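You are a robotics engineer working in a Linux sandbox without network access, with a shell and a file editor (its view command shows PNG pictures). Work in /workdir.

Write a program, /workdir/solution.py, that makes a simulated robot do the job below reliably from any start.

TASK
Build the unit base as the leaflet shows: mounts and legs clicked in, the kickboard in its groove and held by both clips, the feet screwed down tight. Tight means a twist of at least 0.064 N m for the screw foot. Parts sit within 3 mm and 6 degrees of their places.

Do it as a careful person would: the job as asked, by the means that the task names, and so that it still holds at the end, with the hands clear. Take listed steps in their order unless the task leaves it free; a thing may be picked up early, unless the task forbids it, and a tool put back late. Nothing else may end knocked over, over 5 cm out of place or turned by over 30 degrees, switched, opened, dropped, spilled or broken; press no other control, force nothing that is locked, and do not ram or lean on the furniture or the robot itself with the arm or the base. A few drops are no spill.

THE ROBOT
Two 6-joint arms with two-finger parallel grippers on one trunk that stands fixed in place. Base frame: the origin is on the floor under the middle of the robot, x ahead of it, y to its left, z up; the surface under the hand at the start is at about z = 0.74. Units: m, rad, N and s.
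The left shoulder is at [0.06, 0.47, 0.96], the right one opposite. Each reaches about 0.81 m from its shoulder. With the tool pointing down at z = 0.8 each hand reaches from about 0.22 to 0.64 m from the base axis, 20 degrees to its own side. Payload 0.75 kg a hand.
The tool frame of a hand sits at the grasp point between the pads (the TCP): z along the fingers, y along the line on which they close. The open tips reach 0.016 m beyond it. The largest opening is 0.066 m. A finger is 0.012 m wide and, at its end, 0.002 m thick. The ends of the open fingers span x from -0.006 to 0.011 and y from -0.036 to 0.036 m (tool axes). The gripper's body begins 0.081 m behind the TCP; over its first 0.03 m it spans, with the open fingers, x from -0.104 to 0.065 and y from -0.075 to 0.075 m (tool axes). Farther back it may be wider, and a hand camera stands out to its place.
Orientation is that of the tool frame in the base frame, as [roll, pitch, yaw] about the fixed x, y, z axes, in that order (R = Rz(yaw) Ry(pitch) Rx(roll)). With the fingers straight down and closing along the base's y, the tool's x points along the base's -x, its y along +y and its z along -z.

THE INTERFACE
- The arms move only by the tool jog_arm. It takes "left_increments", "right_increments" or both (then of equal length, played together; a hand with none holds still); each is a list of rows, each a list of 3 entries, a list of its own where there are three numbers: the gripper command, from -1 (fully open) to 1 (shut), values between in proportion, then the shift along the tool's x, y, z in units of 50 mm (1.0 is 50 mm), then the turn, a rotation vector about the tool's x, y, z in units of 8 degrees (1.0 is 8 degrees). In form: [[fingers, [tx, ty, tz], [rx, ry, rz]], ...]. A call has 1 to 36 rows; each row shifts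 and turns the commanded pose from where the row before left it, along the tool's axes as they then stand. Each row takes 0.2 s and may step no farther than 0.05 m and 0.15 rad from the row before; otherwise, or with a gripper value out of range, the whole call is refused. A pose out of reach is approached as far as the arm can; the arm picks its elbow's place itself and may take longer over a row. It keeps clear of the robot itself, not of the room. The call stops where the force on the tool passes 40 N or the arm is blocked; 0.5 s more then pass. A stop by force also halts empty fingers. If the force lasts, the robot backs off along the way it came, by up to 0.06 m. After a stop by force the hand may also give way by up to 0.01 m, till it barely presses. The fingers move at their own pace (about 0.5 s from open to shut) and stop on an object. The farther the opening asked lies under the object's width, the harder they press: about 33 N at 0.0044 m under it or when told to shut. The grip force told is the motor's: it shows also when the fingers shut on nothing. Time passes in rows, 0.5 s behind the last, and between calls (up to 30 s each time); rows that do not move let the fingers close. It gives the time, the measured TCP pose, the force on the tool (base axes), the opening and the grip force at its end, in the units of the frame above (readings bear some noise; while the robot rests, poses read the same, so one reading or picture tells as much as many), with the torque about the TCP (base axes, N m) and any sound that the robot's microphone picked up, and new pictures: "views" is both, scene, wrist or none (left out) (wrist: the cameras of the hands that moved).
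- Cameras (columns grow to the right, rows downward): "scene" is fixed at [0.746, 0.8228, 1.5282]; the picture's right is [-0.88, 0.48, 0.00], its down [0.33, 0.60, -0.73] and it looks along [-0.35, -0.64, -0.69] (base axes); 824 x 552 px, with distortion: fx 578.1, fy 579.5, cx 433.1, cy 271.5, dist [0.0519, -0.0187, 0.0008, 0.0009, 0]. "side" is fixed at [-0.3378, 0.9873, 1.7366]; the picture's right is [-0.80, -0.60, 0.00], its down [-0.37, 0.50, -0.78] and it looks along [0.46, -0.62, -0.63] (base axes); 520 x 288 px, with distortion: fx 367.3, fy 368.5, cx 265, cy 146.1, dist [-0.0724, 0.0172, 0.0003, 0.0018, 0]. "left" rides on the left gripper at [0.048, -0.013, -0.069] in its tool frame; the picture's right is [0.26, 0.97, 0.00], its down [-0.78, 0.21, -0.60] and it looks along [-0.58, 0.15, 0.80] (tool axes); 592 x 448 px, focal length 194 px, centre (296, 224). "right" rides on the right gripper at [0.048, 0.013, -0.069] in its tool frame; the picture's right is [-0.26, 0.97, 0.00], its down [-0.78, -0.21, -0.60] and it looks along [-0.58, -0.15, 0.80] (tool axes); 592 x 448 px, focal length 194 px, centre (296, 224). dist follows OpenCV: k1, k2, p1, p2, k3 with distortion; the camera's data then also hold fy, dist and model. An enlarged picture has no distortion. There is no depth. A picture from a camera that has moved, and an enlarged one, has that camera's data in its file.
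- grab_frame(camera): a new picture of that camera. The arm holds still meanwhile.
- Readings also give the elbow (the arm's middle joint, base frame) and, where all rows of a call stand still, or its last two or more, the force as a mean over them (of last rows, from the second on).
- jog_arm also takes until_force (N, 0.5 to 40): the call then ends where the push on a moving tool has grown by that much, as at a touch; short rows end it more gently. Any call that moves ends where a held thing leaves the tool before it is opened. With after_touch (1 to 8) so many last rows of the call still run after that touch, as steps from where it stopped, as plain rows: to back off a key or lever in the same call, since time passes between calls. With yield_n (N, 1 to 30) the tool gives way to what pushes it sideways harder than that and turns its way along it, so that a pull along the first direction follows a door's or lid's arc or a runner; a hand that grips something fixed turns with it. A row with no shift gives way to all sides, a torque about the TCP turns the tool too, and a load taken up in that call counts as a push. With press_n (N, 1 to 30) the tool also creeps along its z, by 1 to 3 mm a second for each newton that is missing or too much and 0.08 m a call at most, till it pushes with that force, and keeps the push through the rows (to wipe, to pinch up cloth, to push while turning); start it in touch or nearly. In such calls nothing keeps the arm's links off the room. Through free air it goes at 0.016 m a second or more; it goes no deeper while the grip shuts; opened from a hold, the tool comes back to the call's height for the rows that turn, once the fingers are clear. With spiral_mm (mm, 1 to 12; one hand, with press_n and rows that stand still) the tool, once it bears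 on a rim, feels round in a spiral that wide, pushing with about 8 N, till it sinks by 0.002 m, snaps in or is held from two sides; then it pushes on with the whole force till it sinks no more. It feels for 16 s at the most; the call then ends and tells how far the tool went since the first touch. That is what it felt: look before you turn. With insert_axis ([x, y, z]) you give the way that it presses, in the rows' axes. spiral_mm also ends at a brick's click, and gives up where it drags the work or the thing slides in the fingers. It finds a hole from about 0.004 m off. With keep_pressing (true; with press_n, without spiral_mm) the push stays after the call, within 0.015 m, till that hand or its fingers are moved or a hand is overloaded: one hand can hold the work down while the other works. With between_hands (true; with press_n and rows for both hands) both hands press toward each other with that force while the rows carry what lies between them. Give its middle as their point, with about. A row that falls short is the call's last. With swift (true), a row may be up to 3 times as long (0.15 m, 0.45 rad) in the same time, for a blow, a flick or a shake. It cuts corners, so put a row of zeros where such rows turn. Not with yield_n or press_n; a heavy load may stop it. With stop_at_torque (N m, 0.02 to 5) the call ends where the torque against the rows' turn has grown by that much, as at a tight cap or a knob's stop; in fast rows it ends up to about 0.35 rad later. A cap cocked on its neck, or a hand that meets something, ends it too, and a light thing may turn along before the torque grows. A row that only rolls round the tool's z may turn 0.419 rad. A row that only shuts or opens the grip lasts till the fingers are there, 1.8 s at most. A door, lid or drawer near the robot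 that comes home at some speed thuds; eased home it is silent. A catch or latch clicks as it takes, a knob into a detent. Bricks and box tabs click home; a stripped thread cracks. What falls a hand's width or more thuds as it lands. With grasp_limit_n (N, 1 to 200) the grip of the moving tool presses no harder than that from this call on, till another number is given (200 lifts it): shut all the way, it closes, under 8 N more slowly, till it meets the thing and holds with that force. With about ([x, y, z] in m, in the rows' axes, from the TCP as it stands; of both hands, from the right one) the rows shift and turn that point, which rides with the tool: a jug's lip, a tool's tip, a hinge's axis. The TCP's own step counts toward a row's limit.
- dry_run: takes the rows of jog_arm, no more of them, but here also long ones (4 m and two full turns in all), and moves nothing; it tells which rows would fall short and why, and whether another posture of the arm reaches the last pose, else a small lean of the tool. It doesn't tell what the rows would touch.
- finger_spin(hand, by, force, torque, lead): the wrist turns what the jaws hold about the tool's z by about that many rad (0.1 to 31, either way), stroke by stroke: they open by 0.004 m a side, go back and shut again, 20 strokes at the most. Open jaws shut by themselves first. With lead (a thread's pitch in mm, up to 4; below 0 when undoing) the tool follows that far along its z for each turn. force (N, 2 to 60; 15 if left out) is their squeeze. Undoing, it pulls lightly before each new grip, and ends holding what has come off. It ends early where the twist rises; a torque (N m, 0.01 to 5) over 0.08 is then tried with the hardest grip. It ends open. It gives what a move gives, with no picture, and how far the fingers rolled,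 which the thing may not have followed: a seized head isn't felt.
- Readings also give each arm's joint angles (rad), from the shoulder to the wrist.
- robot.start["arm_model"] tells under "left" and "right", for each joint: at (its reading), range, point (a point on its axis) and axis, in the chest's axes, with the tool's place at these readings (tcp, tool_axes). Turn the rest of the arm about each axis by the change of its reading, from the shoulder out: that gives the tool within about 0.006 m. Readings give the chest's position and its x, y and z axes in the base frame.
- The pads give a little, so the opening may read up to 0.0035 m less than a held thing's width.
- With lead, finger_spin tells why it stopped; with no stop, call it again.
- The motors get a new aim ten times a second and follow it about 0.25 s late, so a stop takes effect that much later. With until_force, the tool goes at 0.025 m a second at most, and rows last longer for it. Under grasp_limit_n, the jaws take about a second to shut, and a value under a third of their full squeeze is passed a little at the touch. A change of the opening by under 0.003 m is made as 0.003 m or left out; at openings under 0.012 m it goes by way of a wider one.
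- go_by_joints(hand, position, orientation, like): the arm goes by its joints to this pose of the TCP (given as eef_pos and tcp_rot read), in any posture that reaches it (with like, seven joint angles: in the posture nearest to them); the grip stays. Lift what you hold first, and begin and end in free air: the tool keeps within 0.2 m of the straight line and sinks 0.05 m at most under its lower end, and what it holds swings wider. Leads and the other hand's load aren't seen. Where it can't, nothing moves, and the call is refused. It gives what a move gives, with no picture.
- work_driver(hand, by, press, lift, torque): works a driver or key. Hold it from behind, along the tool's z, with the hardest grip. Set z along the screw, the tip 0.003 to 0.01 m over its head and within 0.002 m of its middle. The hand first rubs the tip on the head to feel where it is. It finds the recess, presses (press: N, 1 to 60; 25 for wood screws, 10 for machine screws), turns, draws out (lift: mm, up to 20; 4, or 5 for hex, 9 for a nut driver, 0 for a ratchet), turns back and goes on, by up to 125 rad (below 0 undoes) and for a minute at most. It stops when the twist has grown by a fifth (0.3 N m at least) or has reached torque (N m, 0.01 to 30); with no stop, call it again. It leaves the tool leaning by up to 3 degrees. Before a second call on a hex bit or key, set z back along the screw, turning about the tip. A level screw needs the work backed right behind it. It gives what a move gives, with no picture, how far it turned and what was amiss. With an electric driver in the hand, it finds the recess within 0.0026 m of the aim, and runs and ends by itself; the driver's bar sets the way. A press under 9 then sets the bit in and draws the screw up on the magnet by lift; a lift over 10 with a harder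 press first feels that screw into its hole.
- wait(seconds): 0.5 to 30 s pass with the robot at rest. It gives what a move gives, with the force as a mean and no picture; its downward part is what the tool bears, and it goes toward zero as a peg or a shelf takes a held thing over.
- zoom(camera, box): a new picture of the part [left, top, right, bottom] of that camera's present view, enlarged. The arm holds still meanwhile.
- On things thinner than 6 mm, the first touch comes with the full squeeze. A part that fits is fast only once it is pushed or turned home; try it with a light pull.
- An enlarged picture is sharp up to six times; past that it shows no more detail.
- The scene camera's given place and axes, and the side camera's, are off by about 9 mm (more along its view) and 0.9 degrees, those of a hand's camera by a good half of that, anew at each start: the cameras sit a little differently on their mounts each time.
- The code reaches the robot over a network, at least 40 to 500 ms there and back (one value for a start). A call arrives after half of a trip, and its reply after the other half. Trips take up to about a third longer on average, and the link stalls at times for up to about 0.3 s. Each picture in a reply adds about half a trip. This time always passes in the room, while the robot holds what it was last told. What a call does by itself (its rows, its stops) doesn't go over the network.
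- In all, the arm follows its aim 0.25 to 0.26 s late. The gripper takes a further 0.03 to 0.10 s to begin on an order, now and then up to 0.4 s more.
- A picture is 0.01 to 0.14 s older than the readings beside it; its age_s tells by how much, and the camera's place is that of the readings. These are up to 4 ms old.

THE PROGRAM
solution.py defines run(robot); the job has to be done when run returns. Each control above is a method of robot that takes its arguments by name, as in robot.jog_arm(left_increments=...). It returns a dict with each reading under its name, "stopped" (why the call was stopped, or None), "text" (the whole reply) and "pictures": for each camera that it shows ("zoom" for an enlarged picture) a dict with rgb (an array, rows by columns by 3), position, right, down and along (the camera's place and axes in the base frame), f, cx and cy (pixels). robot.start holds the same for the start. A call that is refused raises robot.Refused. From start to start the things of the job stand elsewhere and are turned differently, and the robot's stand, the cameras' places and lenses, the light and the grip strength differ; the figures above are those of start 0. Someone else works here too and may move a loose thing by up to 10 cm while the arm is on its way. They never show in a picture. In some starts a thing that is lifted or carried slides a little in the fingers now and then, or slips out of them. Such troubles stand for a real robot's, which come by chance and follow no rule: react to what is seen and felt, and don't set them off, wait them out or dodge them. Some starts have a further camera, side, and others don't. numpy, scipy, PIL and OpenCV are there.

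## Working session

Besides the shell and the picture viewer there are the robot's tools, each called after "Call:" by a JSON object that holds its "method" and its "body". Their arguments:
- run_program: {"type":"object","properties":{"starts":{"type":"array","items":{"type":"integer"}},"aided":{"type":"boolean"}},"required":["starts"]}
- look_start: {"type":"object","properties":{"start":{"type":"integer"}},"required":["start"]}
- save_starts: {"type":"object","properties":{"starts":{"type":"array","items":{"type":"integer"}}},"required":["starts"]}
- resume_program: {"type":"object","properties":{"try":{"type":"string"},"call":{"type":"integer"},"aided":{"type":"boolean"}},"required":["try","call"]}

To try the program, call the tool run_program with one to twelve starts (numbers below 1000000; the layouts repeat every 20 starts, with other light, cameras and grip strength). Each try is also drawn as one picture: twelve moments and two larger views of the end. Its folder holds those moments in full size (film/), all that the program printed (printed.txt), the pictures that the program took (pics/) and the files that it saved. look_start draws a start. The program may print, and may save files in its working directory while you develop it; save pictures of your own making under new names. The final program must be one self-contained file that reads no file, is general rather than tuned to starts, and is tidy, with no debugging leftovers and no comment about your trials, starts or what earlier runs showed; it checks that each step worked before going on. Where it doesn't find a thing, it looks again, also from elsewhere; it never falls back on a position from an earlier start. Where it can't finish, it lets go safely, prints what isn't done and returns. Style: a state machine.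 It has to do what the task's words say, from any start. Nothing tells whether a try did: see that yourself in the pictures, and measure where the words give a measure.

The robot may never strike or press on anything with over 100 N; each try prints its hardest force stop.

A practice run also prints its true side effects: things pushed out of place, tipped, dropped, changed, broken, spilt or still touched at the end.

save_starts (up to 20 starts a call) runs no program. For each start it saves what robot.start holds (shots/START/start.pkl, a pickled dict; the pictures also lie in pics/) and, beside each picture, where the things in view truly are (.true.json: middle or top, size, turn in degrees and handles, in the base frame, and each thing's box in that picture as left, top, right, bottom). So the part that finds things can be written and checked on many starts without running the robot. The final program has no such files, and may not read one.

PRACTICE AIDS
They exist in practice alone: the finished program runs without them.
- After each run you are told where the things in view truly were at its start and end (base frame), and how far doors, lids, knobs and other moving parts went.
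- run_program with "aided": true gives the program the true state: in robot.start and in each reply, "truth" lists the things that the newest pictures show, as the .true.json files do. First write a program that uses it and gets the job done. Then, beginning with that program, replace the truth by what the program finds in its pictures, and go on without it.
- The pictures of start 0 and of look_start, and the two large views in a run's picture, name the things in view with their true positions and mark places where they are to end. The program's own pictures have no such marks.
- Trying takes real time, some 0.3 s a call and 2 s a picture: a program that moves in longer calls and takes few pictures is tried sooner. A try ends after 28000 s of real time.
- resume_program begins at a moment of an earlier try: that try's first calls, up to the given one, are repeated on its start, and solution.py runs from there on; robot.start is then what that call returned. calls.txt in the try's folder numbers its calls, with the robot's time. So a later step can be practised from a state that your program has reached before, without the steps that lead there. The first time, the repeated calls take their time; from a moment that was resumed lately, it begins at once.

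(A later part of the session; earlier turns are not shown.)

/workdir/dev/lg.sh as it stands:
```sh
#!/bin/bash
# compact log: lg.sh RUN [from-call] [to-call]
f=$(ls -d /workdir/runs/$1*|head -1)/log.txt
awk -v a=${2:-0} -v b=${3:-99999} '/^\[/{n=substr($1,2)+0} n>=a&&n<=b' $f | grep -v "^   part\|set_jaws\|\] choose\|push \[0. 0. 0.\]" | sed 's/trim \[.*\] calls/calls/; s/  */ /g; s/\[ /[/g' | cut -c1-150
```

View /workdir/runs/045_start418/film.png

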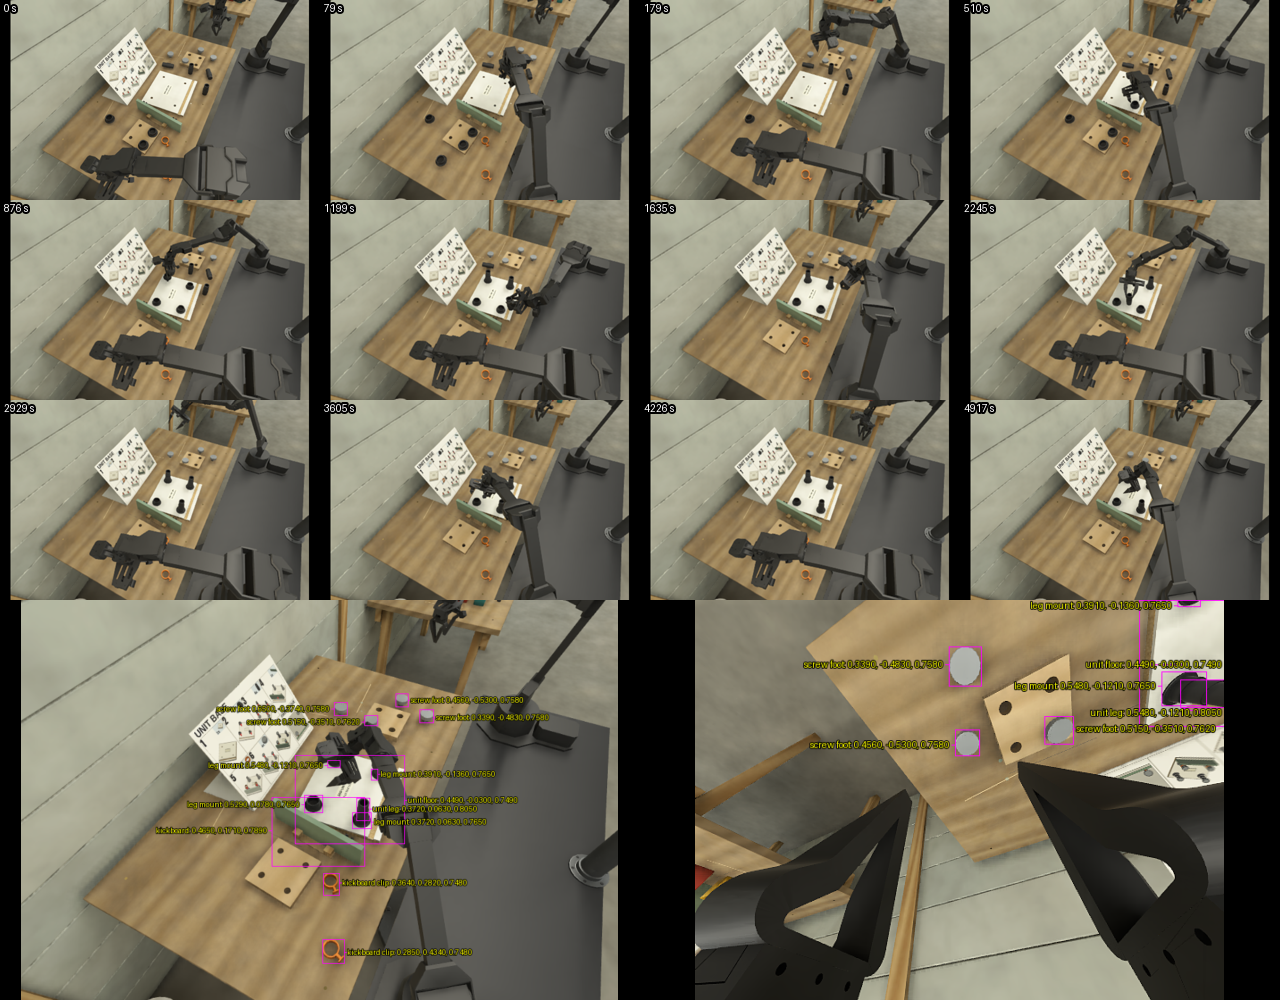

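```bash
cd /workdir && bash dev/lg.sh 045_start418 551 762 | cut -c1-150
```

```text
[551 t1127 r1119 c74] examine right leg at [284. -274. 758.] tilt 90 lean 30/59 w 0.032 -> station tilt 0[-0. -55. -0.]
 fit f0560_51_examine_leg 385 0.95 d [0.1 -0.2 -0.4] [-0.1 0.1 1.9]
 fit f0560_52_examine_leg 309 0.76 d [0.1 -0.4 0.5] [0.1 0.1 2.1]
[560 t1146 r1135 c76] pick right leg at [284. -274. 757.] tilt 89 lean 29/59 w 0.032 -> station tilt 0[0. -55. -0.]
 fit f0566_53_pick_leg 175 0.96 d [-0.1 -0.1 -0. ] [-0. -0.1 0.1]
 settle [-0.45 0.6 -1.02] calls 3
 reach [4.19 1.11 0.43] calls 3
[575 t1179 r1162 c76] carry right leg at [284. -274. 757.] tilt 89 lean 29/59 w 0.032 -> station tilt 0[0. -55. -0.]
 fit f0580_54_carry_leg 98 0.95 d [-1.2 6.3 5.1] [-9.7 -4.9 -1. ]
[580 t1193 r1184 c76] carry right leg at [284. -274. 757.] tilt 89 lean 39/50 w 0.032 -> seat[-100. -68. 4.]
 fit f0585_55_carry_leg 92 0.98 d [-0.2 0.1 0.3] [-0. -0.6 -0.2]
 fit f0586_56_carry_floor 215 0.96 d [-0.2 -0.3 -1.6] [-0. 0. 0.]
 fit f0587_57_carry_mount 28 0.93 d [0.3 0.3 0. ] [0. 0. -0.]
[587 t1201 r1198 c77] insert 
 settle [0.15 0.35 -1.49] calls 5
 height 25.7 xy [-1.6 1.7] F [0.4 2.3 7.8]
[594 t1218 r1221 c77] carry right leg at [284. -274. 757.] tilt 89 lean 39/50 w 0.032 -> seat[-100. -68. 4.]
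 fit f0599_58_carry_leg 91 0.98 d [-0. 0.1 0.3] [0.1 -0. -0.1]
 fit f0600_59_carry_floor 213 0.96 d [-0.3 -0.2 -1.4] [-0. 0. -0.]
 fit f0601_60_carry_mount 33 1.00 d [0.3 0.3 0. ] [-0.1 0.2 0. ]
[601 t1225 r1233 c77] insert 
 settle [0.1 1.77 -2.09] calls 6
 height 25.5 xy [-1.3 0.2] F [-1.5 -0.6 9.9]
[609 t1244 r1262 c77] carry right leg at [284. -274. 757.] tilt 89 lean 39/50 w 0.032 -> seat[-100. -68. 4.]
 fit f0614_61_carry_leg 90 0.99 d [-0. 0.2 0.4] [0.1 -0. -0.1]
 fit f0615_62_carry_floor 216 0.98 d [-0.2 -0.4 -1.5] [-0.1 0. 0. ]
 fit f0616_63_carry_mount 33 0.97 d [0.3 0.2 0. ] [-0. 0.1 -0. ]
[616 t1251 r1274 c78] insert 
 settle [-1.66 -1.27 -1.57] calls 6
 height 25.8 xy [-1.8 1.8] F [0.7 -0.7 10.7]
[624 t1270 r1303 c78] carry right leg at [284. -274. 757.] tilt 89 lean 39/50 w 0.032 -> seat[-100. -68. 4.]
 fit f0629_64_carry_leg 93 0.97 d [0. 0.1 0.3] [0.1 0. -0. ]
 fit f0630_65_carry_floor 210 0.95 d [-0.2 -0.3 -1.4] [-0. 0. 0.]
 fit f0631_66_carry_mount 29 0.97 d [0.4 0.2 0. ] [0. -0. -0.]
[631 t1276 r1315 c78] insert 
 settle [-2.85 -0.91 -1.91] calls 6
 height 26.1 xy [-1.2 2. ] F [-0.7 -3.6 9.7]
[639 t1296 r1343 c78] carry right leg at [284. -274. 757.] tilt 89 lean 39/50 w 0.032 -> seat[-100. -68. 4.]
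 fit f0644_67_carry_leg 94 0.97 d [0. 0.1 0.3] [0. 0.1 -0.1]
 fit f0645_68_carry_floor 208 0.94 d [-0.4 -0.1 -1.6] [-0. 0. 0.]
 fit f0646_69_carry_mount 21 0.95 d [0.3 0.2 0. ] [0.1 -0.1 -0. ]
[646 t1302 r1355 c78] insert 
 settle [-1.79 -0.97 -2.39] calls 6
 height 26.4 xy [-1.4 1.1] F [-2. -4.2 10.1]
[654 t1322 r1382 c79] carry right leg at [284. -274. 757.] tilt 89 lean 39/50 w 0.032 -> seat[-100. -68. 4.]
 fit f0659_70_carry_leg 94 0.98 d [-0. 0.2 0.5] [-0.1 -0.1 -0. ]
 fit f0660_71_carry_floor 210 0.94 d [-0.2 -0.2 -1.4] [-0.1 0. -0. ]
 fit f0661_72_carry_mount 28 0.97 d [0.4 0.2 0. ] [-0. 0.1 -0. ]
[661 t1328 r1394 c79] insert 
 settle [-2.47 -0.28 -2.86] calls 6
 height 27.0 xy [-0.5 1.4] F [0.4 1.1 9.3]
[669 t1348 r1423 c79] carry right leg at [284. -274. 757.] tilt 89 lean 39/50 w 0.032 -> seat[-100. -68. 4.]
 fit f0674_73_carry_leg 93 0.98 d [-0. 0.2 0.4] [0.1 -0.1 -0.1]
 fit f0675_74_carry_floor 212 0.97 d [-0.2 -0. -1.4] [-0. 0. 0.]
 fit f0676_75_carry_mount 34 1.00 d [0.2 0.2 0. ] [-0. 0.2 -0. ]
[676 t1354 r1435 c79] insert 
 settle [0.27 0.82 -3.77] calls 6
 height 27.3 xy [1.3 0.9] F [0.6 -1.3 11.2]
[684 t1374 r1464 c80] carry right leg at [284. -274. 757.] tilt 89 lean 39/50 w 0.032 -> seat[-100. -68. 4.]
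 fit f0689_76_carry_leg 86 0.97 d [-0. 0.3 1. ] [0.1 -0.1 -0. ]
 fit f0690_77_carry_floor 211 0.97 d [-0.2 -0.4 -1.3] [-0. 0. 0.]
 fit f0691_78_carry_mount 30 1.00 d [0.3 0.2 0. ] [-0. 0.2 0. ]
[691 t1381 r1477 c80] insert 
 settle [-0.63 1.27 -3.65] calls 6
 height 26.9 xy [2.5 3.7] F [-0.2 -3.8 12.4]
!! insert: the leg does not go in
[699 t1400 r1505 c80] recover 
[702 t1412 r1522 c80] find_floor 
 fit f0705_79_find_floor_floor 343 1.00 d [-0. 0.5 -0.7] [0. -0. 0.1]
 floor [441.6 -33. 758. ] -84.9
[705 t1419 r1533 c81] carry right leg at [284. -274. 757.] tilt 89 lean 39/50 w 0.032 -> seat[-100. -68. 4.]
 fit f0711_80_carry_leg 77 0.87 d [0.1 1.2 1.4] [0.8 -0.1 -0.1]
 fit f0712_81_carry_floor 206 0.99 d [-0.4 -0.6 -1.3] [-0. 0. -0.1]
 fit f0713_82_carry_mount 26 1.00 d [0.2 0.2 0. ] [-0. 0.1 0. ]
[713 t1437 r1562 c81] insert 
 settle [-1.32 0.82 -2.31] calls 6
 height 24.4 xy [2.1 5.8] F [1.3 -3.5 10.7]
[721 t1457 r1591 c81] carry right leg at [284. -274. 757.] tilt 89 lean 38/51 w 0.032 -> seat[-100. -68. 4.]
 fit f0726_83_carry_leg 87 0.91 d [0.1 1.2 1.9] [-1.8 -1. -0.3]
 fit f0727_84_carry_floor 199 0.95 d [-0.2 -0.6 -1.5] [-0.1 0. -0. ]
 fit f0728_85_carry_mount 23 1.00 d [0.2 0.3 0. ] [0. -0.1 0. ]
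[728 t1464 r1604 c82] insert 
 settle [0.18 -0.5 1.43] calls 2
 height 8.1 xy [-7. -4.] F [-4.7 -9.7 5.9]
 push [-0. -0. -9.] p [372.66 65.81 820.1 ] F [1.8 0.2 10.3] calls 1
 height 6.9 xy [-7. -2.6] F [1.8 0.2 10.3]
[735 t1479 r1626 c82] carry right leg at [284. -274. 757.] tilt 89 lean 40/49 w 0.032 -> seat[-100. -68. 4.]
 fit f0740_86_carry_leg 89 0.85 d [-0.1 0.5 -0.4] [-1. -0.1 -0.1]
 fit f0741_87_carry_floor 208 0.99 d [-0.3 -0.1 -1.3] [-0. 0.1 -0. ]
 fit f0742_88_carry_mount 31 0.97 d [0.2 0.4 0. ] [0. -0. -0.]
[742 t1486 r1639 c82] insert 
 settle [0.78 -0.12 0.49] calls 6
 height 18.6 xy [-0.9 -1.8] F [1. 1.8 2. ]
 push [-0. -0. -9.] p [369.96 55.59 816.1 ] F [-3.5 -11.8 2.7] calls 1
 height 2.9 xy [4.8 -8.6] F [-3.5 -11.8 2.7]
[750 t1505 r1662 c82] press 
 push [-0. -0. -12.] p [359.96 55.38 806.05] F [-5.7 -10.8 9.6] calls 1
 push [-0. -0. -17.] p [354.31 54.28 795.65] F [-1.5 -4.7 12.7] calls 1
 push [-0. -0. -22.] p [354.25 54.46 795.48] F [-0.6 -3.3 15.4] calls 1
 push [-0. -0. -26.] p [354.12 54.26 795.39] F [-0.6 -4. 14.3] calls 1
 push [-0. -0. -30.] p [354.02 54.28 795.39] F [-1.6 -3.4 15.4] calls 1
 push [-0. -0. -34.] p [353.93 54.29 795.3 ] F [-1.6 -3.5 14.9] calls 1
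[756 t1512 r1674 c82] release 
 * 760 ['heard: thud, thud'] None
[760 t1519 r1682 c82] check 
 fit f0766_89_check_floor 194 1.00 d [0.6 0.2 -0.6] [0. -0. -0.]
 fit f0766_90_check_leg 0 0.00 d [-0. 0. -0.] [-0. 0. -0.]
 fit f0766_91_check_leg 0 0.00 d [-0. 0. 0.] [-0. 0. -0.]
 fit f0766_92_check_leg 0 0.00 d [-0. 0. 0.] [-0. 0. -0.]
 fit f0766_93_check_leg 0 0.00 d [0. -0. -0.] [0. 0. 0.]
 fit f0775_94_check_floor 88 1.00 d [-0.2 -0.2 -0.6] [-0. -0.1 -0. ]
 fit f0775_95_check_leg 0 0.00 d [0. 0. 0.] [0. 0. 0.]
 fit f0775_96_check_leg 0 0.00 d [0. 0. 0.] [0. 0. 0.]
 fit f0775_97_check_leg 8 0.03 d [-0.2 1.1 7.9] [-2.5 0.4 -4.3]
 fit f0775_98_check_leg 0 0.00 d [0. -0. -0.] [-0. -0. -0.]
 fit f0787_99_check_floor 166 1.00 d [-0.9 -0.2 -0.8] [-0.1 0.1 0. ]
 fit f0787_00_check_leg 15 0.05 d [4.2 -4.9 -0.2] [0.8 -2.6 -2.9]
 fit f0787_01_check_leg 13 0.04 d [5.3 -6.4 -6. ] [0.7 -1.3 -2. ]
 fit f0787_02_check_leg 10 0.03 d [3.3 -1. -14.8] [0.9 -1.9 3.6]
 fit f0787_03_check_leg 14 0.04 d [-4.9 -3.7 -1.1] [-1.9 -0.4 2.3]
 fit f0809_04_check_floor 140 1.00 d [0.7 0.2 -1.2] [0. -0.1 -0. ]
 fit f0809_05_check_leg 29 0.07 d [-4.3 2.7 -1. ] [1.5 -2. -3.6]
 fit f0809_06_check_leg 36 0.08 d [3.4 2.5 3.9] [-1.5 -1.3 1.1]
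 fit f0809_07_check_leg 29 0.06 d [5.5 -0.8 1. ] [-3.2 -4.4 -2.3]
 fit f0809_08_check_leg 22 0.05 d [5.7 0.2 2.1] [3.3 -1.5 0.8]
!! check: the leg is not in its seat
```

```bash
cd /workdir && cat dev/pic.py; for r in 412 413; do grep -A22 "INJECTED floor" runs/045_start$r/log.txt | cut -c1-130 | head -8; grep -A22 "^INJECTED$" runs/045_start$r/log.txt | cut -c1-130; done
```

```text
import sys,glob,cv2,numpy as np
d=glob.glob(f'/workdir/runs/{sys.argv[1]}*')[0]
a=[]
for n in sys.argv[2:]:
    im=cv2.imread(sorted(glob.glob(f'{d}/f{n}*.jpg'))[0])
    a+=[cv2.resize(im[:,k:k+592],(444,336),interpolation=cv2.INTER_AREA) for k in range(0,im.shape[1],592)]
c=min(len(a),3) if len(a)!=4 else 2
a+=[a[0]*0]*(-len(a)%c)
cv2.imwrite('/workdir/v/a.png',np.vstack([np.hstack(a[k:k+c]) for k in range(0,len(a),c)]))
INJECTED floor belief shift
   fit f1171_33_tighten_foot 63 0.28 d [-2.5 -4.2 -1.2] [-0.6 -0.7 -0. ]
   fit f1172_34_tighten_foot 197 0.90 d [ 0.9  1.2 -1. ] [ 0.2 -0.1  0.1]
[1173 t2032 r2139 c120] choose 
[1173 t2032 r2140 c121] examine right foot at [ 285. -285.  740.] tilt 0 lean 0/0 w 0.050 -> seat[100. -68.  81.]
   fit f1183_35_examine_foot 366 0.98 d [-0.1  0.1  0.4] [ 0.   0.1 -1.8]
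   fit f1183_36_examine_foot 315 0.80 d [ 0.2  0.  -0.2] [-0.1  0.5  2.7]
[1183 t2048 r2153 c122] pick right foot at [ 285. -284.  740.] tilt 0 lean 0/0 w 0.050 -> seat[100. -68.  81.]
INJECTED
[1306 t2244 r2416 c124] recover 
   push [0. 0. 0.] p [271.23 -78.81 881.27] F [-1.2 -0.3  0.3] calls 1
   set_jaws 0.0660 -> 0.066 0.2 calls 2
[1311 t2254 r2423 c124] find_floor 
   fit f1314_49_find_floor_floor 139 1.00 d [ 0.5  0.5 -0.5] [ 0.1  0.  -0.1]
   floor [345.2  19.2 758. ] -90.6
[1314 t2261 r2429 c124] choose 
[1314 t2261 r2429 c124] check 
   fit f1318_50_check_floor 54 0.98 d [-0.3 -0.1 -0.1] [-0.   0.  -0.1]
   fit f1318_51_check_foot 85 0.54 d [  2.2   5.4 -10.3] [-13.2   9.5  -7.6]
   fit f1318_52_check_foot 79 0.41 d [-0.5 -0.3 -1. ] [ 0.8 -1.2  3.5]
   fit f1318_53_check_foot 193 0.96 d [-0.2 -0.2 -0.1] [-0.8 -0.2 -2.1]
[1318 t2265 r2434 c124] choose 
[1318 t2265 r2434 c125] tighten 
   set_jaws 0.0660 -> 0.066 0.1 calls 2
   fit f1324_54_tighten_floor 131 0.99 d [ 0.   0.1 -0.3] [-0. -0.  0.]
   fit f1325_55_tighten_foot 194 0.94 d [-0.1  0.1  0.6] [ 0.1 -0.2 -0. ]
   settle [-0.6  -0.13  0.68] trim [-3.03 -4.53 -7.66 -0.08 13.88  2.43] calls 4
   set_jaws 0.0000 -> 0.0486 9.4 calls 2
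   set_jaws 0.0660 -> 0.066 0.1 calls 2
   stroke 0.0 True 0.19 [0.34]
   fit f1339_56_tighten_foot 201 0.90 d [ 0.  -0.1  1. ] [-0.3 -0.3  0. ]
INJECTED floor belief shift
   fit f1110_27_tighten_foot 30 0.29 d [-1.8 -1.9 -7.3] [-0.2 -0.3  0. ]
   fit f1111_28_tighten_foot 200 0.91 d [-1.  -0.5 -1. ] [-0.  0. -0.]
[1112 t1864 r1976 c119] choose 
[1112 t1864 r1976 c119] examine right foot at [ 622. -309.  741.] tilt 0 lean 10/10 w 0.050 -> seat[-100.   90.   81.]
   fit f1122_29_examine_foot 369 0.96 d [-0.1 -0.1  0. ] [ 0.1  0.4 -3.1]
   fit f1122_30_examine_foot 292 0.75 d [ 0.1 -0.1  0.1] [-0.1 -0.   3. ]
[1122 t1882 r1992 c120] pick right foot at [ 621. -309.  741.] tilt 0 lean 9/10 w 0.050 -> seat[-100.   90.   81.]
INJECTED
[1252 t2089 r2243 c122] recover 
   push [0. 0. 0.] p [447.01 -67.34 878.76] F [5.2 3.9 1.1] calls 1
   set_jaws 0.0660 -> 0.0659 0.0 calls 2
[1257 t2099 r2251 c122] find_floor 
   fit f1260_43_find_floor_floor 79 1.00 d [ 0.2  0.1 -0.2] [-0.1 -0.  -0.1]
   fit f1260_44_find_floor_floor 32 0.16 d [  4.4 -15.  -12.1] [ 9.8 -1.   3.8]
   fit f1263_45_find_floor_floor 73 1.00 d [-0.   0.1  0.1] [-0.   0.  -0.1]
   fit f1263_46_find_floor_floor 5 0.05 d [ 93.   50.3 147.2] [ -7.4 -13.3  12.7]
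   fit f1266_47_find_floor_floor 91 1.00 d [ 0.5 -1.4  1.9] [-0.2  0.1  0. ]
   floor [352.2  27.5 758. ] 178.1
[1266 t2118 r2267 c123] choose 
[1266 t2118 r2267 c123] check 
   fit f1270_48_check_floor 71 1.00 d [-0.8  1.1  0. ] [ 0.   0.  -0.1]
   fit f1270_49_check_foot 74 0.89 d [ -1.7   5.4 -14.4] [-3.9 -0.9 -4.5]
[1270 t2123 r2272 c123] choose 
[1270 t2123 r2272 c123] tighten 
   set_jaws 0.0660 -> 0.0659 0.0 calls 2
   fit f1277_50_tighten_floor 27 1.00 d [0.  0.7 0.1] [ 0. -0.  0.]
   fit f1278_51_tighten_foot 196 0.89 d [-0.1 -0.2  4. ] [ 0.3 -0.3  0. ]
   settle [ 0.05 -0.05 -0.73] trim [ -5.23  -6.61 -19.22   5.64  27.85   0.92] calls 5
   set_jaws 0.0000 -> 0.0487 9.4 calls 2
   set_jaws 0.0660 -> 0.0659 0.1 calls 2
```

```bash
cd /workdir && cat src/d_space.py; cat dev/st.py; ls runs/045_start418/film; ls runs/045_start418/st_05* runs/045_start418/st_07*
```

```text
# -------------------------------------------------------------------------------- free space

CELL = 0.0025
GRID_LOW, GRID_SHAPE = np.array([-0.1, -0.9]), (440, 720)
GRID = GRID_LOW + CELL * np.stack(np.indices(GRID_SHAPE), -1)
UNSEEN_HEIGHT = 0.81  # up to here there may be a part that has been moved since it was seen


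def fill_hull(image, points, value=1):
    """Paints the convex hull of (column, row) points."""
    corners = np.round(np.clip(points, -8000, 8000) * 16).astype(np.int32)
    cv2.fillConvexPoly(image, cv2.convexHull(corners), value, shift=4)
    return image


def grown(image, radius):
    size = 2 * int(round(radius)) + 1
    return cv2.dilate(image, cv2.getStructuringElement(cv2.MORPH_ELLIPSE, (size, size)))


def footprint(points):
    """The grid cells under the convex hull of some points."""
    cells = (points[:, 1::-1] - GRID_LOW[::-1]) / CELL
    return fill_hull(np.zeros(GRID_SHAPE, np.uint8), cells) > 0


def look_up(image, points):
    """The values of a grid map under some points."""
    cells = np.round((points[..., :2] - GRID_LOW) / CELL).astype(int)
    cells = np.clip(cells, 0, np.array(GRID_SHAPE) - 1)
    return image[cells[..., 0], cells[..., 1]]


def bare_ground():
    """Heights of the table and of the robot's own stand."""
    heights = np.full(GRID_SHAPE, TABLE, np.float32)
    heights[footprint(ROBOT_STAND)] = ROBOT_STAND[:, 2].max()
    heights[np.hypot(GRID[..., 0] - 0.06, abs(GRID[..., 1]) - 0.47) < 0.075] = 1.0
    return heights


def finger_points(opening):
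    """Points on the two fingers, in the tool frame."""
    points = []
    for back in (0, 4, 9, 15, 22, 31, 42, 55, 70):
        half, thick = 5 + 0.29 * back, 2.5 + 0.48 * back
        points += [(3 + x * half, side * (500 * opening + y * thick), 15.5 - back)
                   for x in (-1, 0, 1) for y in (0, 1) for side in (-1, 1)]
    return np.array(points) / 1000


BODY_POINTS = np.concatenate([
    block(np.linspace(-104, 65, 9), np.linspace(-75, 75, 8), [-81]),
    block((-104, -20, 65), (-75, 0, 75), [-111]),
    block((35, 55, 72), (-35, 0, 35), [-56]),
    block((-45, 45), (-45, 45), (-160, -230))])


class Space:
    """A height map of all that the hand, the forearm and a carried part have to stay above."""

    def __init__(self, ground, solids):
        self.heights = ground.copy()
        for points in solids:
            under = footprint(points)
            self.heights[under] = np.maximum(self.heights[under], points[:, 2].max())
        self.maps = {margin: grown(self.heights, margin / 1000 / CELL) for margin in (2, 7, 12, 25)}

    def gap(self, points, margin):
        """The least height of points over all that lies within a margin (mm) beside them."""
        return (points[..., 2] - look_up(self.maps[margin], points)).min(-1)

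    @staticmethod
    def _body(arm, q):
        forearm = place(arm.elbow(q), block(np.linspace(60, 300, 7), (-30, 30), [0]))
        return np.concatenate([place(arm.tool_at(q), BODY_POINTS), forearm - 0.045 * Z], -2)

    def crowding(self, arm, q, opening, nipping):
        """A cost for postures that come close to things; infinite where they would touch."""
        fingers, body = place(arm.tool_at(q), finger_points(opening)), self._body(arm, q)
        cost = (0.6 * (self.gap(fingers, 7) < 0) + 0.15 * (self.gap(fingers, 12) < 0)
                + np.clip(1 - self.gap(body, 25) / 0.02, 0, 1))
        cost[self.gap(body, 12) <= 0.004] += 3 if nipping else np.inf
        return np.where((self.gap(fingers, 2) > 0) & (self.gap(body, 7) > 0.001), cost, np.inf)

    def headroom(self, arm, q, margin, ground=TABLE):
        """The least height over things along a path, for the arm and for what it carries."""
        hand = np.concatenate([finger_points(arm.opening or 0.05), *arm.load])
        points = np.concatenate([place(arm.tool_at(q), hand), self._body(arm, q)], -2)
        return np.minimum(self.gap(points, margin), points[..., 2].min(-1) - ground).min(-1)

    @staticmethod
    def _climb(arm, q, height):
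        """The path from a posture up to a height, drawn in as far as the reach asks."""
        tool = arm.tool_at(q)
        inward = unit((arm.shoulder - spot(tool)) * [1, 1, 0])
        rise = max(height - tool[2, 3], 0)
        for pull in (0.0, 0.01, 0.02, 0.04, 0.06, 0.09, 0.12, -0.03, -0.06):
            top = at(*(rise * Z + pull * inward)) @ tool
            if np.isfinite(arm.strain(arm.joints_for(top))):
                path = np.vstack([q, arm.joints_for(straight(tool, top, 0.012))])
                if abs(np.diff(path, axis=0)).max() < 0.4:
                    return path
        return q[None]

    def route(self, arm, goal):
        """Three legs to a posture: up, across at the lowest clear height, and down."""
        best, best_room = None, -np.inf
        for height in np.arange(0.80, 1.13, 0.02):
            up, down = self._climb(arm, arm.goal, height), self._climb(arm, goal, height)[::-1]
            probe = arm.forward(np.linspace(up[-1], down[0], 20))
            length = sum(max(norm(step[:3]), 0.22 * norm(step[3:]))
                         for step in map(step_of, inv(probe[:-1]) @ probe[1:]))
            across = np.linspace(up[-1], down[0], int(length / 0.012) + 2)
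            room = (min(self.headroom(arm, across, 25, UNSEEN_HEIGHT) - 0.025, 0)
                    + min(self.headroom(arm, np.vstack([up, down]), 2) + 0.004, 0))
            if room > best_room + 0.002:
                best, best_room = (up, across, down), room
            if room >= 0:
                break
        return best
import sys; sys.path.insert(0,'/workdir')
from tst import *
import dev.wrap as W,glob
def state(run,n):
    d=glob.glob(f'/workdir/runs/{run}*')[0]
    return W.load(f'{d}/st_{n:04d}.pz',None)[0]
00_0s.png
01_79s.png
02_179s.png
03_510s.png
04_876s.png
05_1199s.png
06_1635s.png
07_2245s.png
08_2929s.png
09_3605s.png
10_4226s.png
11_4917s.png
runs/045_start418/st_0515.pz
runs/045_start418/st_0521.pz
runs/045_start418/st_0545.pz
runs/045_start418/st_0551.pz
runs/045_start418/st_0560.pz
runs/045_start418/st_0575.pz
runs/045_start418/st_0580.pz
runs/045_start418/st_0587.pz
runs/045_start418/st_0594.pz
runs/045_start418/st_0705.pz
runs/045_start418/st_0713.pz
runs/045_start418/st_0721.pz
runs/045_start418/st_0728.pz
runs/045_start418/st_0735.pz
runs/045_start418/st_0742.pz
runs/045_start418/st_0760.pz
```

```bash
cd /workdir && python3 dev/pic.py 045_start418 0585_55 0586_56 0587_57 0726_83 0740_86 0741_87
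```

```text
(no output)
```

View /workdir/v/a.png

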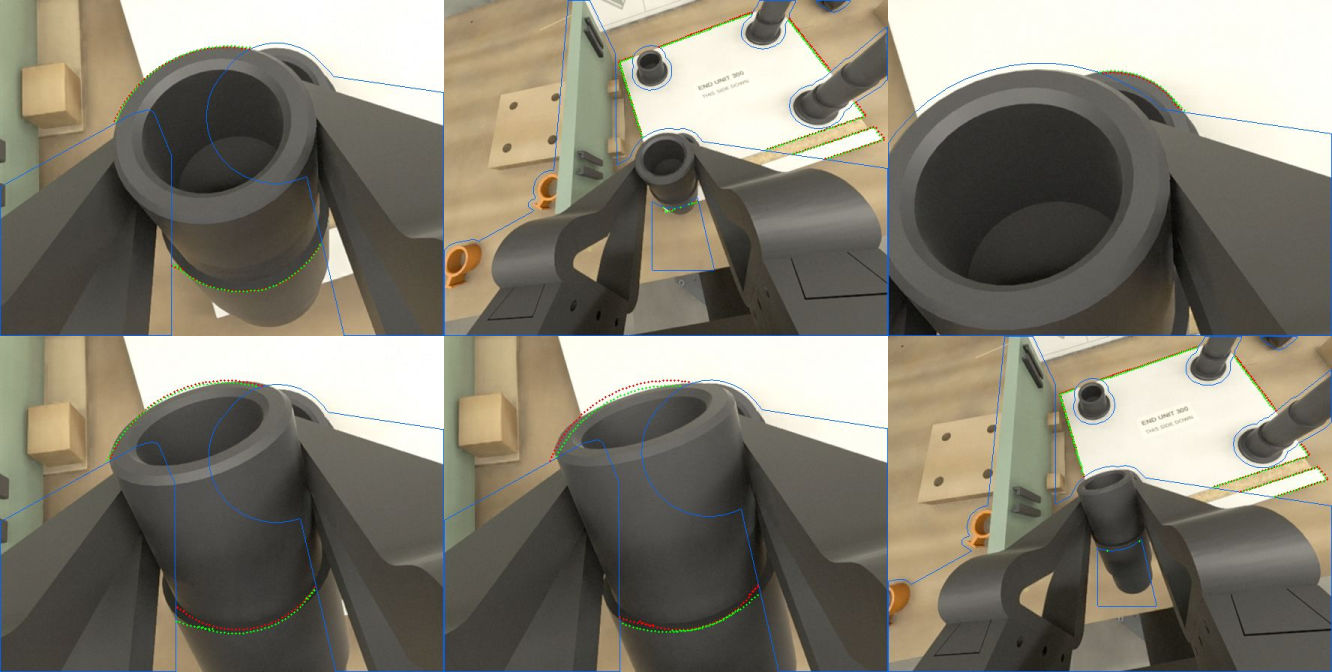

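```bash
cd /workdir && python3 dev/pic.py 045_start418 0566_53 0580_54 0689_76 0711_80; cat src/e_view.py
```

```text
# ---------------------------------------------------------------------------------- pictures

FINGER = np.array([(-2, 0, 15.5), (8, 0, 15.5), (-2, 2.5, 15.5), (8, 2.5, 15.5), (-22, 0, -55),
                   (28.5, 0, -55), (-22, 36, -55), (28.5, 36, -55), (-30, 2, -72),
                   (-30, 50, -72)]) / 1000


def sample(image, pixels):
    """The image at a two-dimensional array of (column, row) places."""
    return cv2.remap(image, pixels.astype(np.float32), None, cv2.INTER_LINEAR,
                     borderMode=cv2.BORDER_REPLICATE)


def soft(x):
    """A smooth step from 0 to 1 around x = 0."""
    return 0.5 + 0.5 * np.tanh(x / 2)


class View:
    """A picture from a hand camera, with the posture in which it was taken."""

    def __init__(self, picture, arm):
        arm.pose = camera_of(picture) @ inv(arm.nominal_eye)
        self.arm, self.q, self.width = arm, arm.joints(), float(arm.read('width'))
        self.rgb = picture['rgb']
        self.f, self.centre = picture['f'], np.array([picture['cx'], picture['cy']]) - 0.5
        self.size = np.array(self.rgb.shape[1::-1])
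        self.load = [place(arm.tool(), solid) for solid in arm.load]
        self.update()

    def update(self):
        """Takes over the arm's present calibration."""
        self.camera = self.arm.tool_at(self.q) @ self.arm.eye
        self.to_camera = inv(self.camera)
        self.classes = None
        rows = cv2.GaussianBlur(np.float32(self.rgb[:len(self.rgb) // 2:8]), (7, 1), 0.8)
        self.grain = np.median(norm(np.gradient(rows, axis=1), axis=2))
        hidden = self.blank()
        for side in (1, -1):
            finger = (FINGER + [0, self.width / 2, 0]) * [1, side, 1]
            fill_hull(hidden, self.project(place(inv(self.arm.eye), finger)))
        hidden[max(int(self.centre[1] + 0.72 * self.f), 0):] = 1
        self.hidden = grown(hidden, 1 + 0.012 * self.f)

    def blank(self):
        return np.zeros(self.rgb.shape[:2], np.uint8)

    def project(self, seen):
        return self.centre + self.f * seen[..., :2] / np.maximum(seen[..., 2:], 1e-3)

    def pixels(self, points):
        return self.project(place(self.to_camera, points))

    def depth(self, points):
        return place(self.to_camera, points)[..., 2]

    def shows(self, points, hidden):
        """Which points lie in the picture and are not hidden."""
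        pixels = self.pixels(points)
        inside = ((pixels > 3) & (pixels < self.size - 4)).all(-1) & (self.depth(points) > 0.02)
        cells = np.clip(np.round(pixels), 0, self.size - 1).astype(int)
        return inside & (hidden[cells[..., 1], cells[..., 0]] == 0)

    def ahead(self, points):
        """The corners of a convex solid, once all that is not before the camera is cut off."""
        depth = self.depth(points) - 0.012
        near, far = points[depth <= 0], points[depth > 0, None]
        share = depth[depth > 0, None] / (depth[depth > 0, None] - depth[depth <= 0])
        return np.vstack([far[:, 0], (far + share[..., None] * (near - far)).reshape(-1, 3)])

    def cover(self, solids):
        """The pixels that convex solids cover."""
        image = self.blank()
        for points in map(self.ahead, solids):
            if len(points):
                fill_hull(image, self.pixels(points))
        return image

    def likeness(self, colour):
        """How much each pixel looks like a colour, from 0 to 1."""
        if self.classes is None:
            self.classes = {name: np.uint8(255 * image + 0.5)
                            for name, image in colour_classes(self).items()}
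        return self.classes[colour] / np.float32(255)


def shades(view):
    return np.log(cv2.GaussianBlur(np.float32(view.rgb), (0, 0), 0.8) + 8)


def learn_colours(arm, views, floor):
    """Notes how the table's wood and the white floor board look to an arm's camera."""
    wood, white = [], []
    for view in views:
        top = view.cover([place(floor, FLOOR_BLOCK)]) > 0
        near = view.cover([place(floor, FLOOR_BLOCK * [1.6, 1.6, 1])]) > 0
        colours = shades(view)
        white.append(colours[top & (view.hidden == 0)])
        wood.append(colours[near & ~top & (view.hidden == 0)])
    wood, white = np.concatenate(wood), np.median(np.concatenate(white), 0)
    arm.wood = np.median(wood[(wood - white) @ [1, 0, -1] > 0.25], 0)
    arm.white = white[0] - arm.wood[0]


def colour_classes(view):
    """The likeness to each colour, judged against the table's wood."""
    red, green, blue = np.moveaxis(shades(view) - view.arm.wood.astype(np.float32), -1, 0)
    warm = red - blue
    greenish = soft((0.37 * warm - (red - green) - 0.06) / 0.012) * soft((red + 1.1) / 0.1)
    dull = soft((0.25 * np.maximum(-0.9 - red, 0) - 0.2 - warm) / 0.04) * (1 - greenish)
    white = soft((red - 0.7 * float(view.arm.white) + 0.03) / 0.03)
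    orange = soft((warm - 0.2) / 0.04)
    return {'black': dull * soft((-0.4 - red) / 0.08),
            'grey': dull * soft((red + 0.65) / 0.1) * (1 - white),
            'orange': orange,
            'green': greenish,
            'pale': dull * soft((red + 0.4) / 0.1),
            'white': dull * white,
            'wood': (1 - dull - greenish) * (1 - orange)}


def own_likeness(view, colour, body, hidden):
    """The likeness to a part's colour; where the part is large, to the shades it shows here."""
    likeness = view.likeness(colour)
    inside, around = (body > 0) & (hidden == 0), (grown(body, 30) > body) & (hidden == 0)
    bare = view.likeness('wood') + view.likeness('white') * (colour != 'grey')
    if min(inside.sum(), around.sum()) < 3000 or bare[inside].mean() > 0.6:
        return likeness
    bins = shades(view) @ [[7, 20, 30], [0, 0, -30], [0, -20, 0]] + [-12, 8, 10]
    bins = np.clip(bins, 0, 31).astype(int) @ [1024, 32, 1]
    inner, outer = (ndimage.gaussian_filter(
        np.bincount(bins[region], minlength=32 ** 3).reshape(32, 32, 32) / region.sum(), 0.7
    ).ravel()[bins] for region in (inside, around))
    return np.float32((inner + 2e-4 * likeness) / (inner + outer + 2e-4))


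def peak_along(offsets, slope, score):
    """For each row, the place of the best-scoring local maximum of slope, and its score."""
    peaks = np.zeros(slope.shape, bool)
    peaks[:, 2:-2] = (slope[:, 2:-2] >= slope[:, 1:-3]) & (slope[:, 2:-2] > slope[:, 3:-1])
    score = np.where(peaks, score, 0) * np.exp(-0.5 * (offsets / (offsets[-1] - 3)) ** 2)
    rows, best = np.arange(len(slope)), np.clip(score.argmax(1), 1, len(offsets) - 2)
    before, top, after = (slope[rows, best + k] for k in (-1, 0, 1))
    between = 0.5 * (before - after) / np.minimum(before - 2 * top + after, -1e-6)
    return offsets[best] + np.clip(between, -1, 1) * (offsets[1] - offsets[0]), score[rows, best]


def across(pixels, normals, reach):
    """Offsets along the normals of edge pixels, and the pixels there."""
    offsets = np.arange(-reach - 4, reach + 4.01, 0.5 if reach < 12 else 1.0)
    return offsets, pixels[:, None] + offsets[:, None] * normals[:, None]


def slope_along(image, offsets, line):
    stride = offsets[1] - offsets[0]
    return np.gradient(cv2.GaussianBlur(sample(image, line), (7, 1), 0.6 / stride), stride, axis=1)


class FloorEdges:
    """The rim, the groove and the holes of the floor board's white upper face."""

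    pivot = np.zeros(3)

    def __init__(self):
        x, y = FLOOR_HALF
        loops = [np.array([(-x, low), (x, low), (x, high), (-x, high)])
                 for low, high in ((GROOVE[1], y), (-y, GROOVE[0]))]
        angle = -np.arange(20) * np.pi / 10
        loops += [hole + HOLE_RADIUS * np.c_[np.cos(angle), np.sin(angle)] for hole in HOLES]
        points, ways = [], []
        for loop in loops:
            for start, end in zip(loop, np.roll(loop, -1, 0)):
                count = max(int(norm(end - start) / 0.004), 1)
                points += [start + (end - start) * (k + 0.5) / count for k in range(count)]
                ways += [unit(end - start)] * count
        self.points, self.ways = (np.pad(rows, ((0, 0), (0, 1))) for rows in (points, ways))

    def outline(self, view, pose, hidden):
        shown = view.shows(place(pose, self.points), hidden)
        points = self.points[shown]
        pixels = view.pixels(place(pose, points))
        way = unit(view.pixels(place(pose, points + 1e-4 * self.ways[shown])) - pixels)
        return points, pixels, way[:, ::-1] * [-1, 1]

    @staticmethod
    def search(view, pixels, normals, reach, hidden):
        blue = np.float32(view.rgb[..., 2])
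        offsets, line = across(pixels, normals, reach)
        slope = -slope_along(blue, offsets, line)
        inner, outer = (sample(blue, line + k * normals[:, None]) for k in (-2.5, 2.5))
        white = np.percentile(inner.max(1), 70)
        fits = (inner > 0.55 * white) & (outer < 0.8 * inner) & (sample(hidden, line) == 0)
        shift, score = peak_along(offsets, slope, slope * fits)
        return shift, score > 0.03 * white, len(pixels)


class PartEdges:
    """The silhouette of a part against whatever has another colour, above some height."""

    def __init__(self, kind, above):
        self.kind, self.above, self.pivot = kind, above, np.array([0.0, 0.0, kind.holds[0][0]])
        self.likeness = {}

    def outline(self, view, pose, hidden):
        points, normals = [np.zeros((0, 3))], [np.zeros((0, 2))]
        solids = [place(pose, hull) for hull in self.kind.hulls]
        for piece in filter(len, map(view.ahead, solids)):
            depth, pixels = view.depth(piece), view.pixels(piece)
            hull = cv2.convexHull(pixels.astype(np.float32), returnPoints=False)[:, 0]
            start, end = hull, np.roll(hull, -1)
            sides = pixels[end] - pixels[start]
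            run = np.r_[0, np.cumsum(norm(sides, axis=1))]
            marks = np.arange(0, run[-1], np.clip(run[-1] / 80, 2, 5))
            side = np.searchsorted(run, marks, 'right') - 1
            share = (marks - run[side]) / np.diff(run)[side]
            start, end = start[side], end[side]
            share = share * depth[start] / (share * depth[start] + (1 - share) * depth[end])
            points.append(piece[start] + share[:, None] * (piece[end] - piece[start]))
            normals.append(unit(sides[side])[:, ::-1] * [1, -1])
        points, normals = np.concatenate(points), np.concatenate(normals)
        pixels, body = view.pixels(points), view.cover(solids)
        if view not in self.likeness:
            self.likeness[view] = own_likeness(view, self.kind.colour, body, hidden)
        beyond = np.clip(np.round(pixels + 2.5 * normals), 0, view.size - 1).astype(int)
        keep = (view.shows(points, hidden) & (body[beyond[:, 1], beyond[:, 0]] == 0)
                & (points[:, 2] > self.above))
        return place(inv(pose), points[keep]), pixels[keep], normals[keep]

    def search(self, view, pixels, normals, reach, hidden):
        offsets, line = across(pixels, normals, reach)
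        slope = norm(slope_along(np.float32(view.rgb), offsets, line), axis=2)
        likeness = self.likeness[view]
        inner, outer = (sample(likeness, line + k * normals[:, None]) for k in (-2.5, 2.5))
        edges = (slope > 3.5 * view.grain) & (sample(hidden, line) == 0)
        shift, score = peak_along(offsets, slope, edges * np.sqrt(slope) * inner * (1.15 - outer))
        blends = (score <= 0.25) & (outer[:, len(offsets) // 2] > 0.5)
        return shift, score > 0.25, len(pixels) - 0.6 * blends.sum()


@dataclass
class Fit:
    pose: np.ndarray
    matched: int = 0          # edge points found where the pose puts them
    expected: float = np.inf  # edge points that should be in view
    doubt: np.ndarray = None  # covariance of the pose, in the model's axes

    @property
    def share(self):
        return self.matched / max(self.expected, 1)


def fit_edges(model, views, guess, spread, reaches, masks=None, axes=np.eye(4)):
    """Moves a model from a guess till its edges lie on those in the pictures.

    spread: how far off the guess may be, along and about the axes. reaches: how far (mm) edges
    are sought in each round. masks: the pixels to leave out, for each view. Fitted along with
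    the pose are how much bright areas bloom and, of several views, a small shift of each.
    """
    pivot, turn = at(*model.pivot), np.kron(np.eye(2), (inv(axes) @ guess)[:3, :3])
    wobble = 0.0007 if len(views) > 1 else 1e-6
    stiff = block_diag(turn.T / np.square(spread) @ turn, 1 / 0.25 ** 2,
                       np.eye(3 * len(views)) / wobble ** 2)
    nudges = pivot @ np.array([pose_of(step) for step in 1e-5 * np.eye(6)]) @ inv(pivot)
    pose, shifts = guess, np.zeros((len(views), 3))
    for reach in reaches:
        pairs, expected = [], 0
        for k, view in enumerate(views):
            seen, hidden = pose @ at(*shifts[k]), masks[k] if masks else view.hidden
            points, pixels, normals = model.outline(view, seen, hidden)
            if len(points) > 4:
                scale = 1000 * view.depth(place(seen, points)) / view.f
                shift, found, count = model.search(
                    view, pixels, normals, max(2.0, round(reach / np.median(scale))), hidden)
                targets = pixels + shift[:, None] * normals
                pairs.append((k, points[found], targets[found], normals[found], scale[found]))
                expected += count
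        if sum(len(pair[1]) for pair in pairs) < 12:
            return Fit(guess, 0, expected)

        def misses(poses):
            return np.concatenate([
                ((targets - views[k].pixels(place(poses, points + shifts[k]))) * normals).sum(-1)
                * scale for k, points, targets, normals, scale in pairs], -1)

        pixel, bloom = np.concatenate([pair[4] for pair in pairs]), 0.0
        owner = np.concatenate([np.eye(len(views))[[k] * len(points)] for k, points, *_ in pairs])
        for power in (1, 1, 2, 2):
            miss = misses(pose)
            slope = (miss - misses(pose @ nudges)) / 1e-5
            slope = np.vstack([slope, pixel, *(owner.T[:, None] * slope[:3])])
            miss = miss - bloom * pixel
            weight = (1 + (miss / np.maximum(reach / 3, 0.7 * pixel)) ** 2) ** -power
            weight *= min(1, 60 / len(miss)) / (0.12 + 0.25 * pixel + 0.03 * reach) ** 2
            strayed = np.r_[step_of(inv(guess @ pivot) @ pose @ pivot), bloom, shifts.ravel()]
            doubt = inv(slope * weight @ slope.T + stiff)
            step = doubt @ (slope * weight @ miss - stiff @ strayed)
            pose, bloom = pose @ pivot @ pose_of(step) @ inv(pivot), bloom + step[6]
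            shifts += step[7:].reshape(-1, 3)
    matched = int((abs(misses(pose) - bloom * pixel) < 0.35 + 0.6 * pixel).sum())
    return Fit(pose, matched, expected, doubt[:6, :6])


FLOOR_EDGES = FloorEdges()
FLOOR_TOP = TABLE + FLOOR_THICKNESS
FREE = [0.03] * 3 + [0.1] * 3


def levelled(floor):
    """A pose of the floor board, laid flat on the table."""
    return at(*floor[:2, 3], FLOOR_TOP) @ rz(yaw_of(floor))


def level_points(height):
    """Every other grid cell, at a height."""
    cells = GRID[::2, ::2]
    return np.dstack([cells, np.full(cells.shape[:2], height)])


def seen_from_above(view, image, height):
    """An image laid on the level plane at a height, and which cells of it the view shows."""
    points = level_points(height)
    return sample(image, view.pixels(points)), view.shows(points, view.hidden)


def fit_floor_widely(view, guesses):
    fits = [fit_edges(FLOOR_EDGES, [view], guess, FREE, (36, 24, 15, 9, 6, 4, 3))
            for guess in guesses]
    return max(fits, key=lambda fit: fit.matched)


def find_floor(view, before):
    """Looks for the floor board anywhere in a view, turned about as before where that is known."""
    blue = np.float32(view.rgb[..., 2])
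    level, shown = seen_from_above(view, blue, FLOOR_TOP)
    white = np.clip((level / np.percentile(level[shown], 98) - 0.65) / 0.1, -1, 1) * shown
    cells = 2 * CELL * (np.stack(np.indices((101, 101)), -1) - 50)
    peaks = []
    for yaw in np.radians(np.arange(0, 90, 7.5)):
        outside = abs(cells @ rz(yaw)[:2, :2]).max(-1) - FLOOR_HALF.mean()
        stamp = np.where(outside < 0, 1.0, -1.5 * (outside < 0.03))
        score = cv2.filter2D(white.astype(np.float32), -1, stamp, borderType=cv2.BORDER_CONSTANT)
        row, column = np.unravel_index(score.argmax(), score.shape)
        peaks.append((score.max(), yaw, *GRID[2 * row, 2 * column]))
    guesses = [at(x, y, FLOOR_TOP) @ rz(yaw + quarter * np.pi / 2)
               for _, yaw, x, y in sorted(peaks)[-2:] for quarter in range(4)]
    return fit_floor_widely(view, [guess for guess in guesses
                                   if before is None or guess[:3, 0] @ before[:3, 0] > 0.7])


def calibrate(arms, sightings, floor):
    """Finds each arm's errors and the floor's pose from (view, floor in camera, doubt) triples.

    Returns the floor's pose and how far (mm) each sighting lies from it.
    """
    spread = np.r_[0.05, 0.05, 0.002, 0.1,
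                   np.tile(np.repeat([0.015, 0.05, 0.006, 0.005, 0.003, 0.005], 3), len(arms))]
    level = levelled(floor)
    least_doubt = np.diag(np.repeat([0.0002, 0.0005], 3) ** 2)
    weights = np.array([inv(np.linalg.cholesky(doubt + least_doubt)) for *_, doubt in sightings])

    def adopt(x):
        for arm, errors in zip(arms, (x * spread)[4:].reshape(len(arms), -1)):
            arm.adopt(errors)
        return level @ at(*(x * spread)[:3]) @ rz(x[3] * spread[3])

    def misses(x):
        pose = adopt(x)
        return step_of(inv([view.arm.tool_at(view.q) @ view.arm.eye @ seen
                            for view, seen, _ in sightings]) @ pose)

    def weighted(x):
        miss = (weights @ misses(x)[..., None])[..., 0]
        return np.r_[np.ravel(miss / (1 + (miss ** 2).sum(1, keepdims=True) / 9) ** 0.35), x]

    x = least_squares(weighted, np.zeros(len(spread)), method='lm', ftol=1e-4).x
    return adopt(x), 1000 * norm(misses(x) * [1, 1, 1, 0.15, 0.15, 0.15], axis=1)
```

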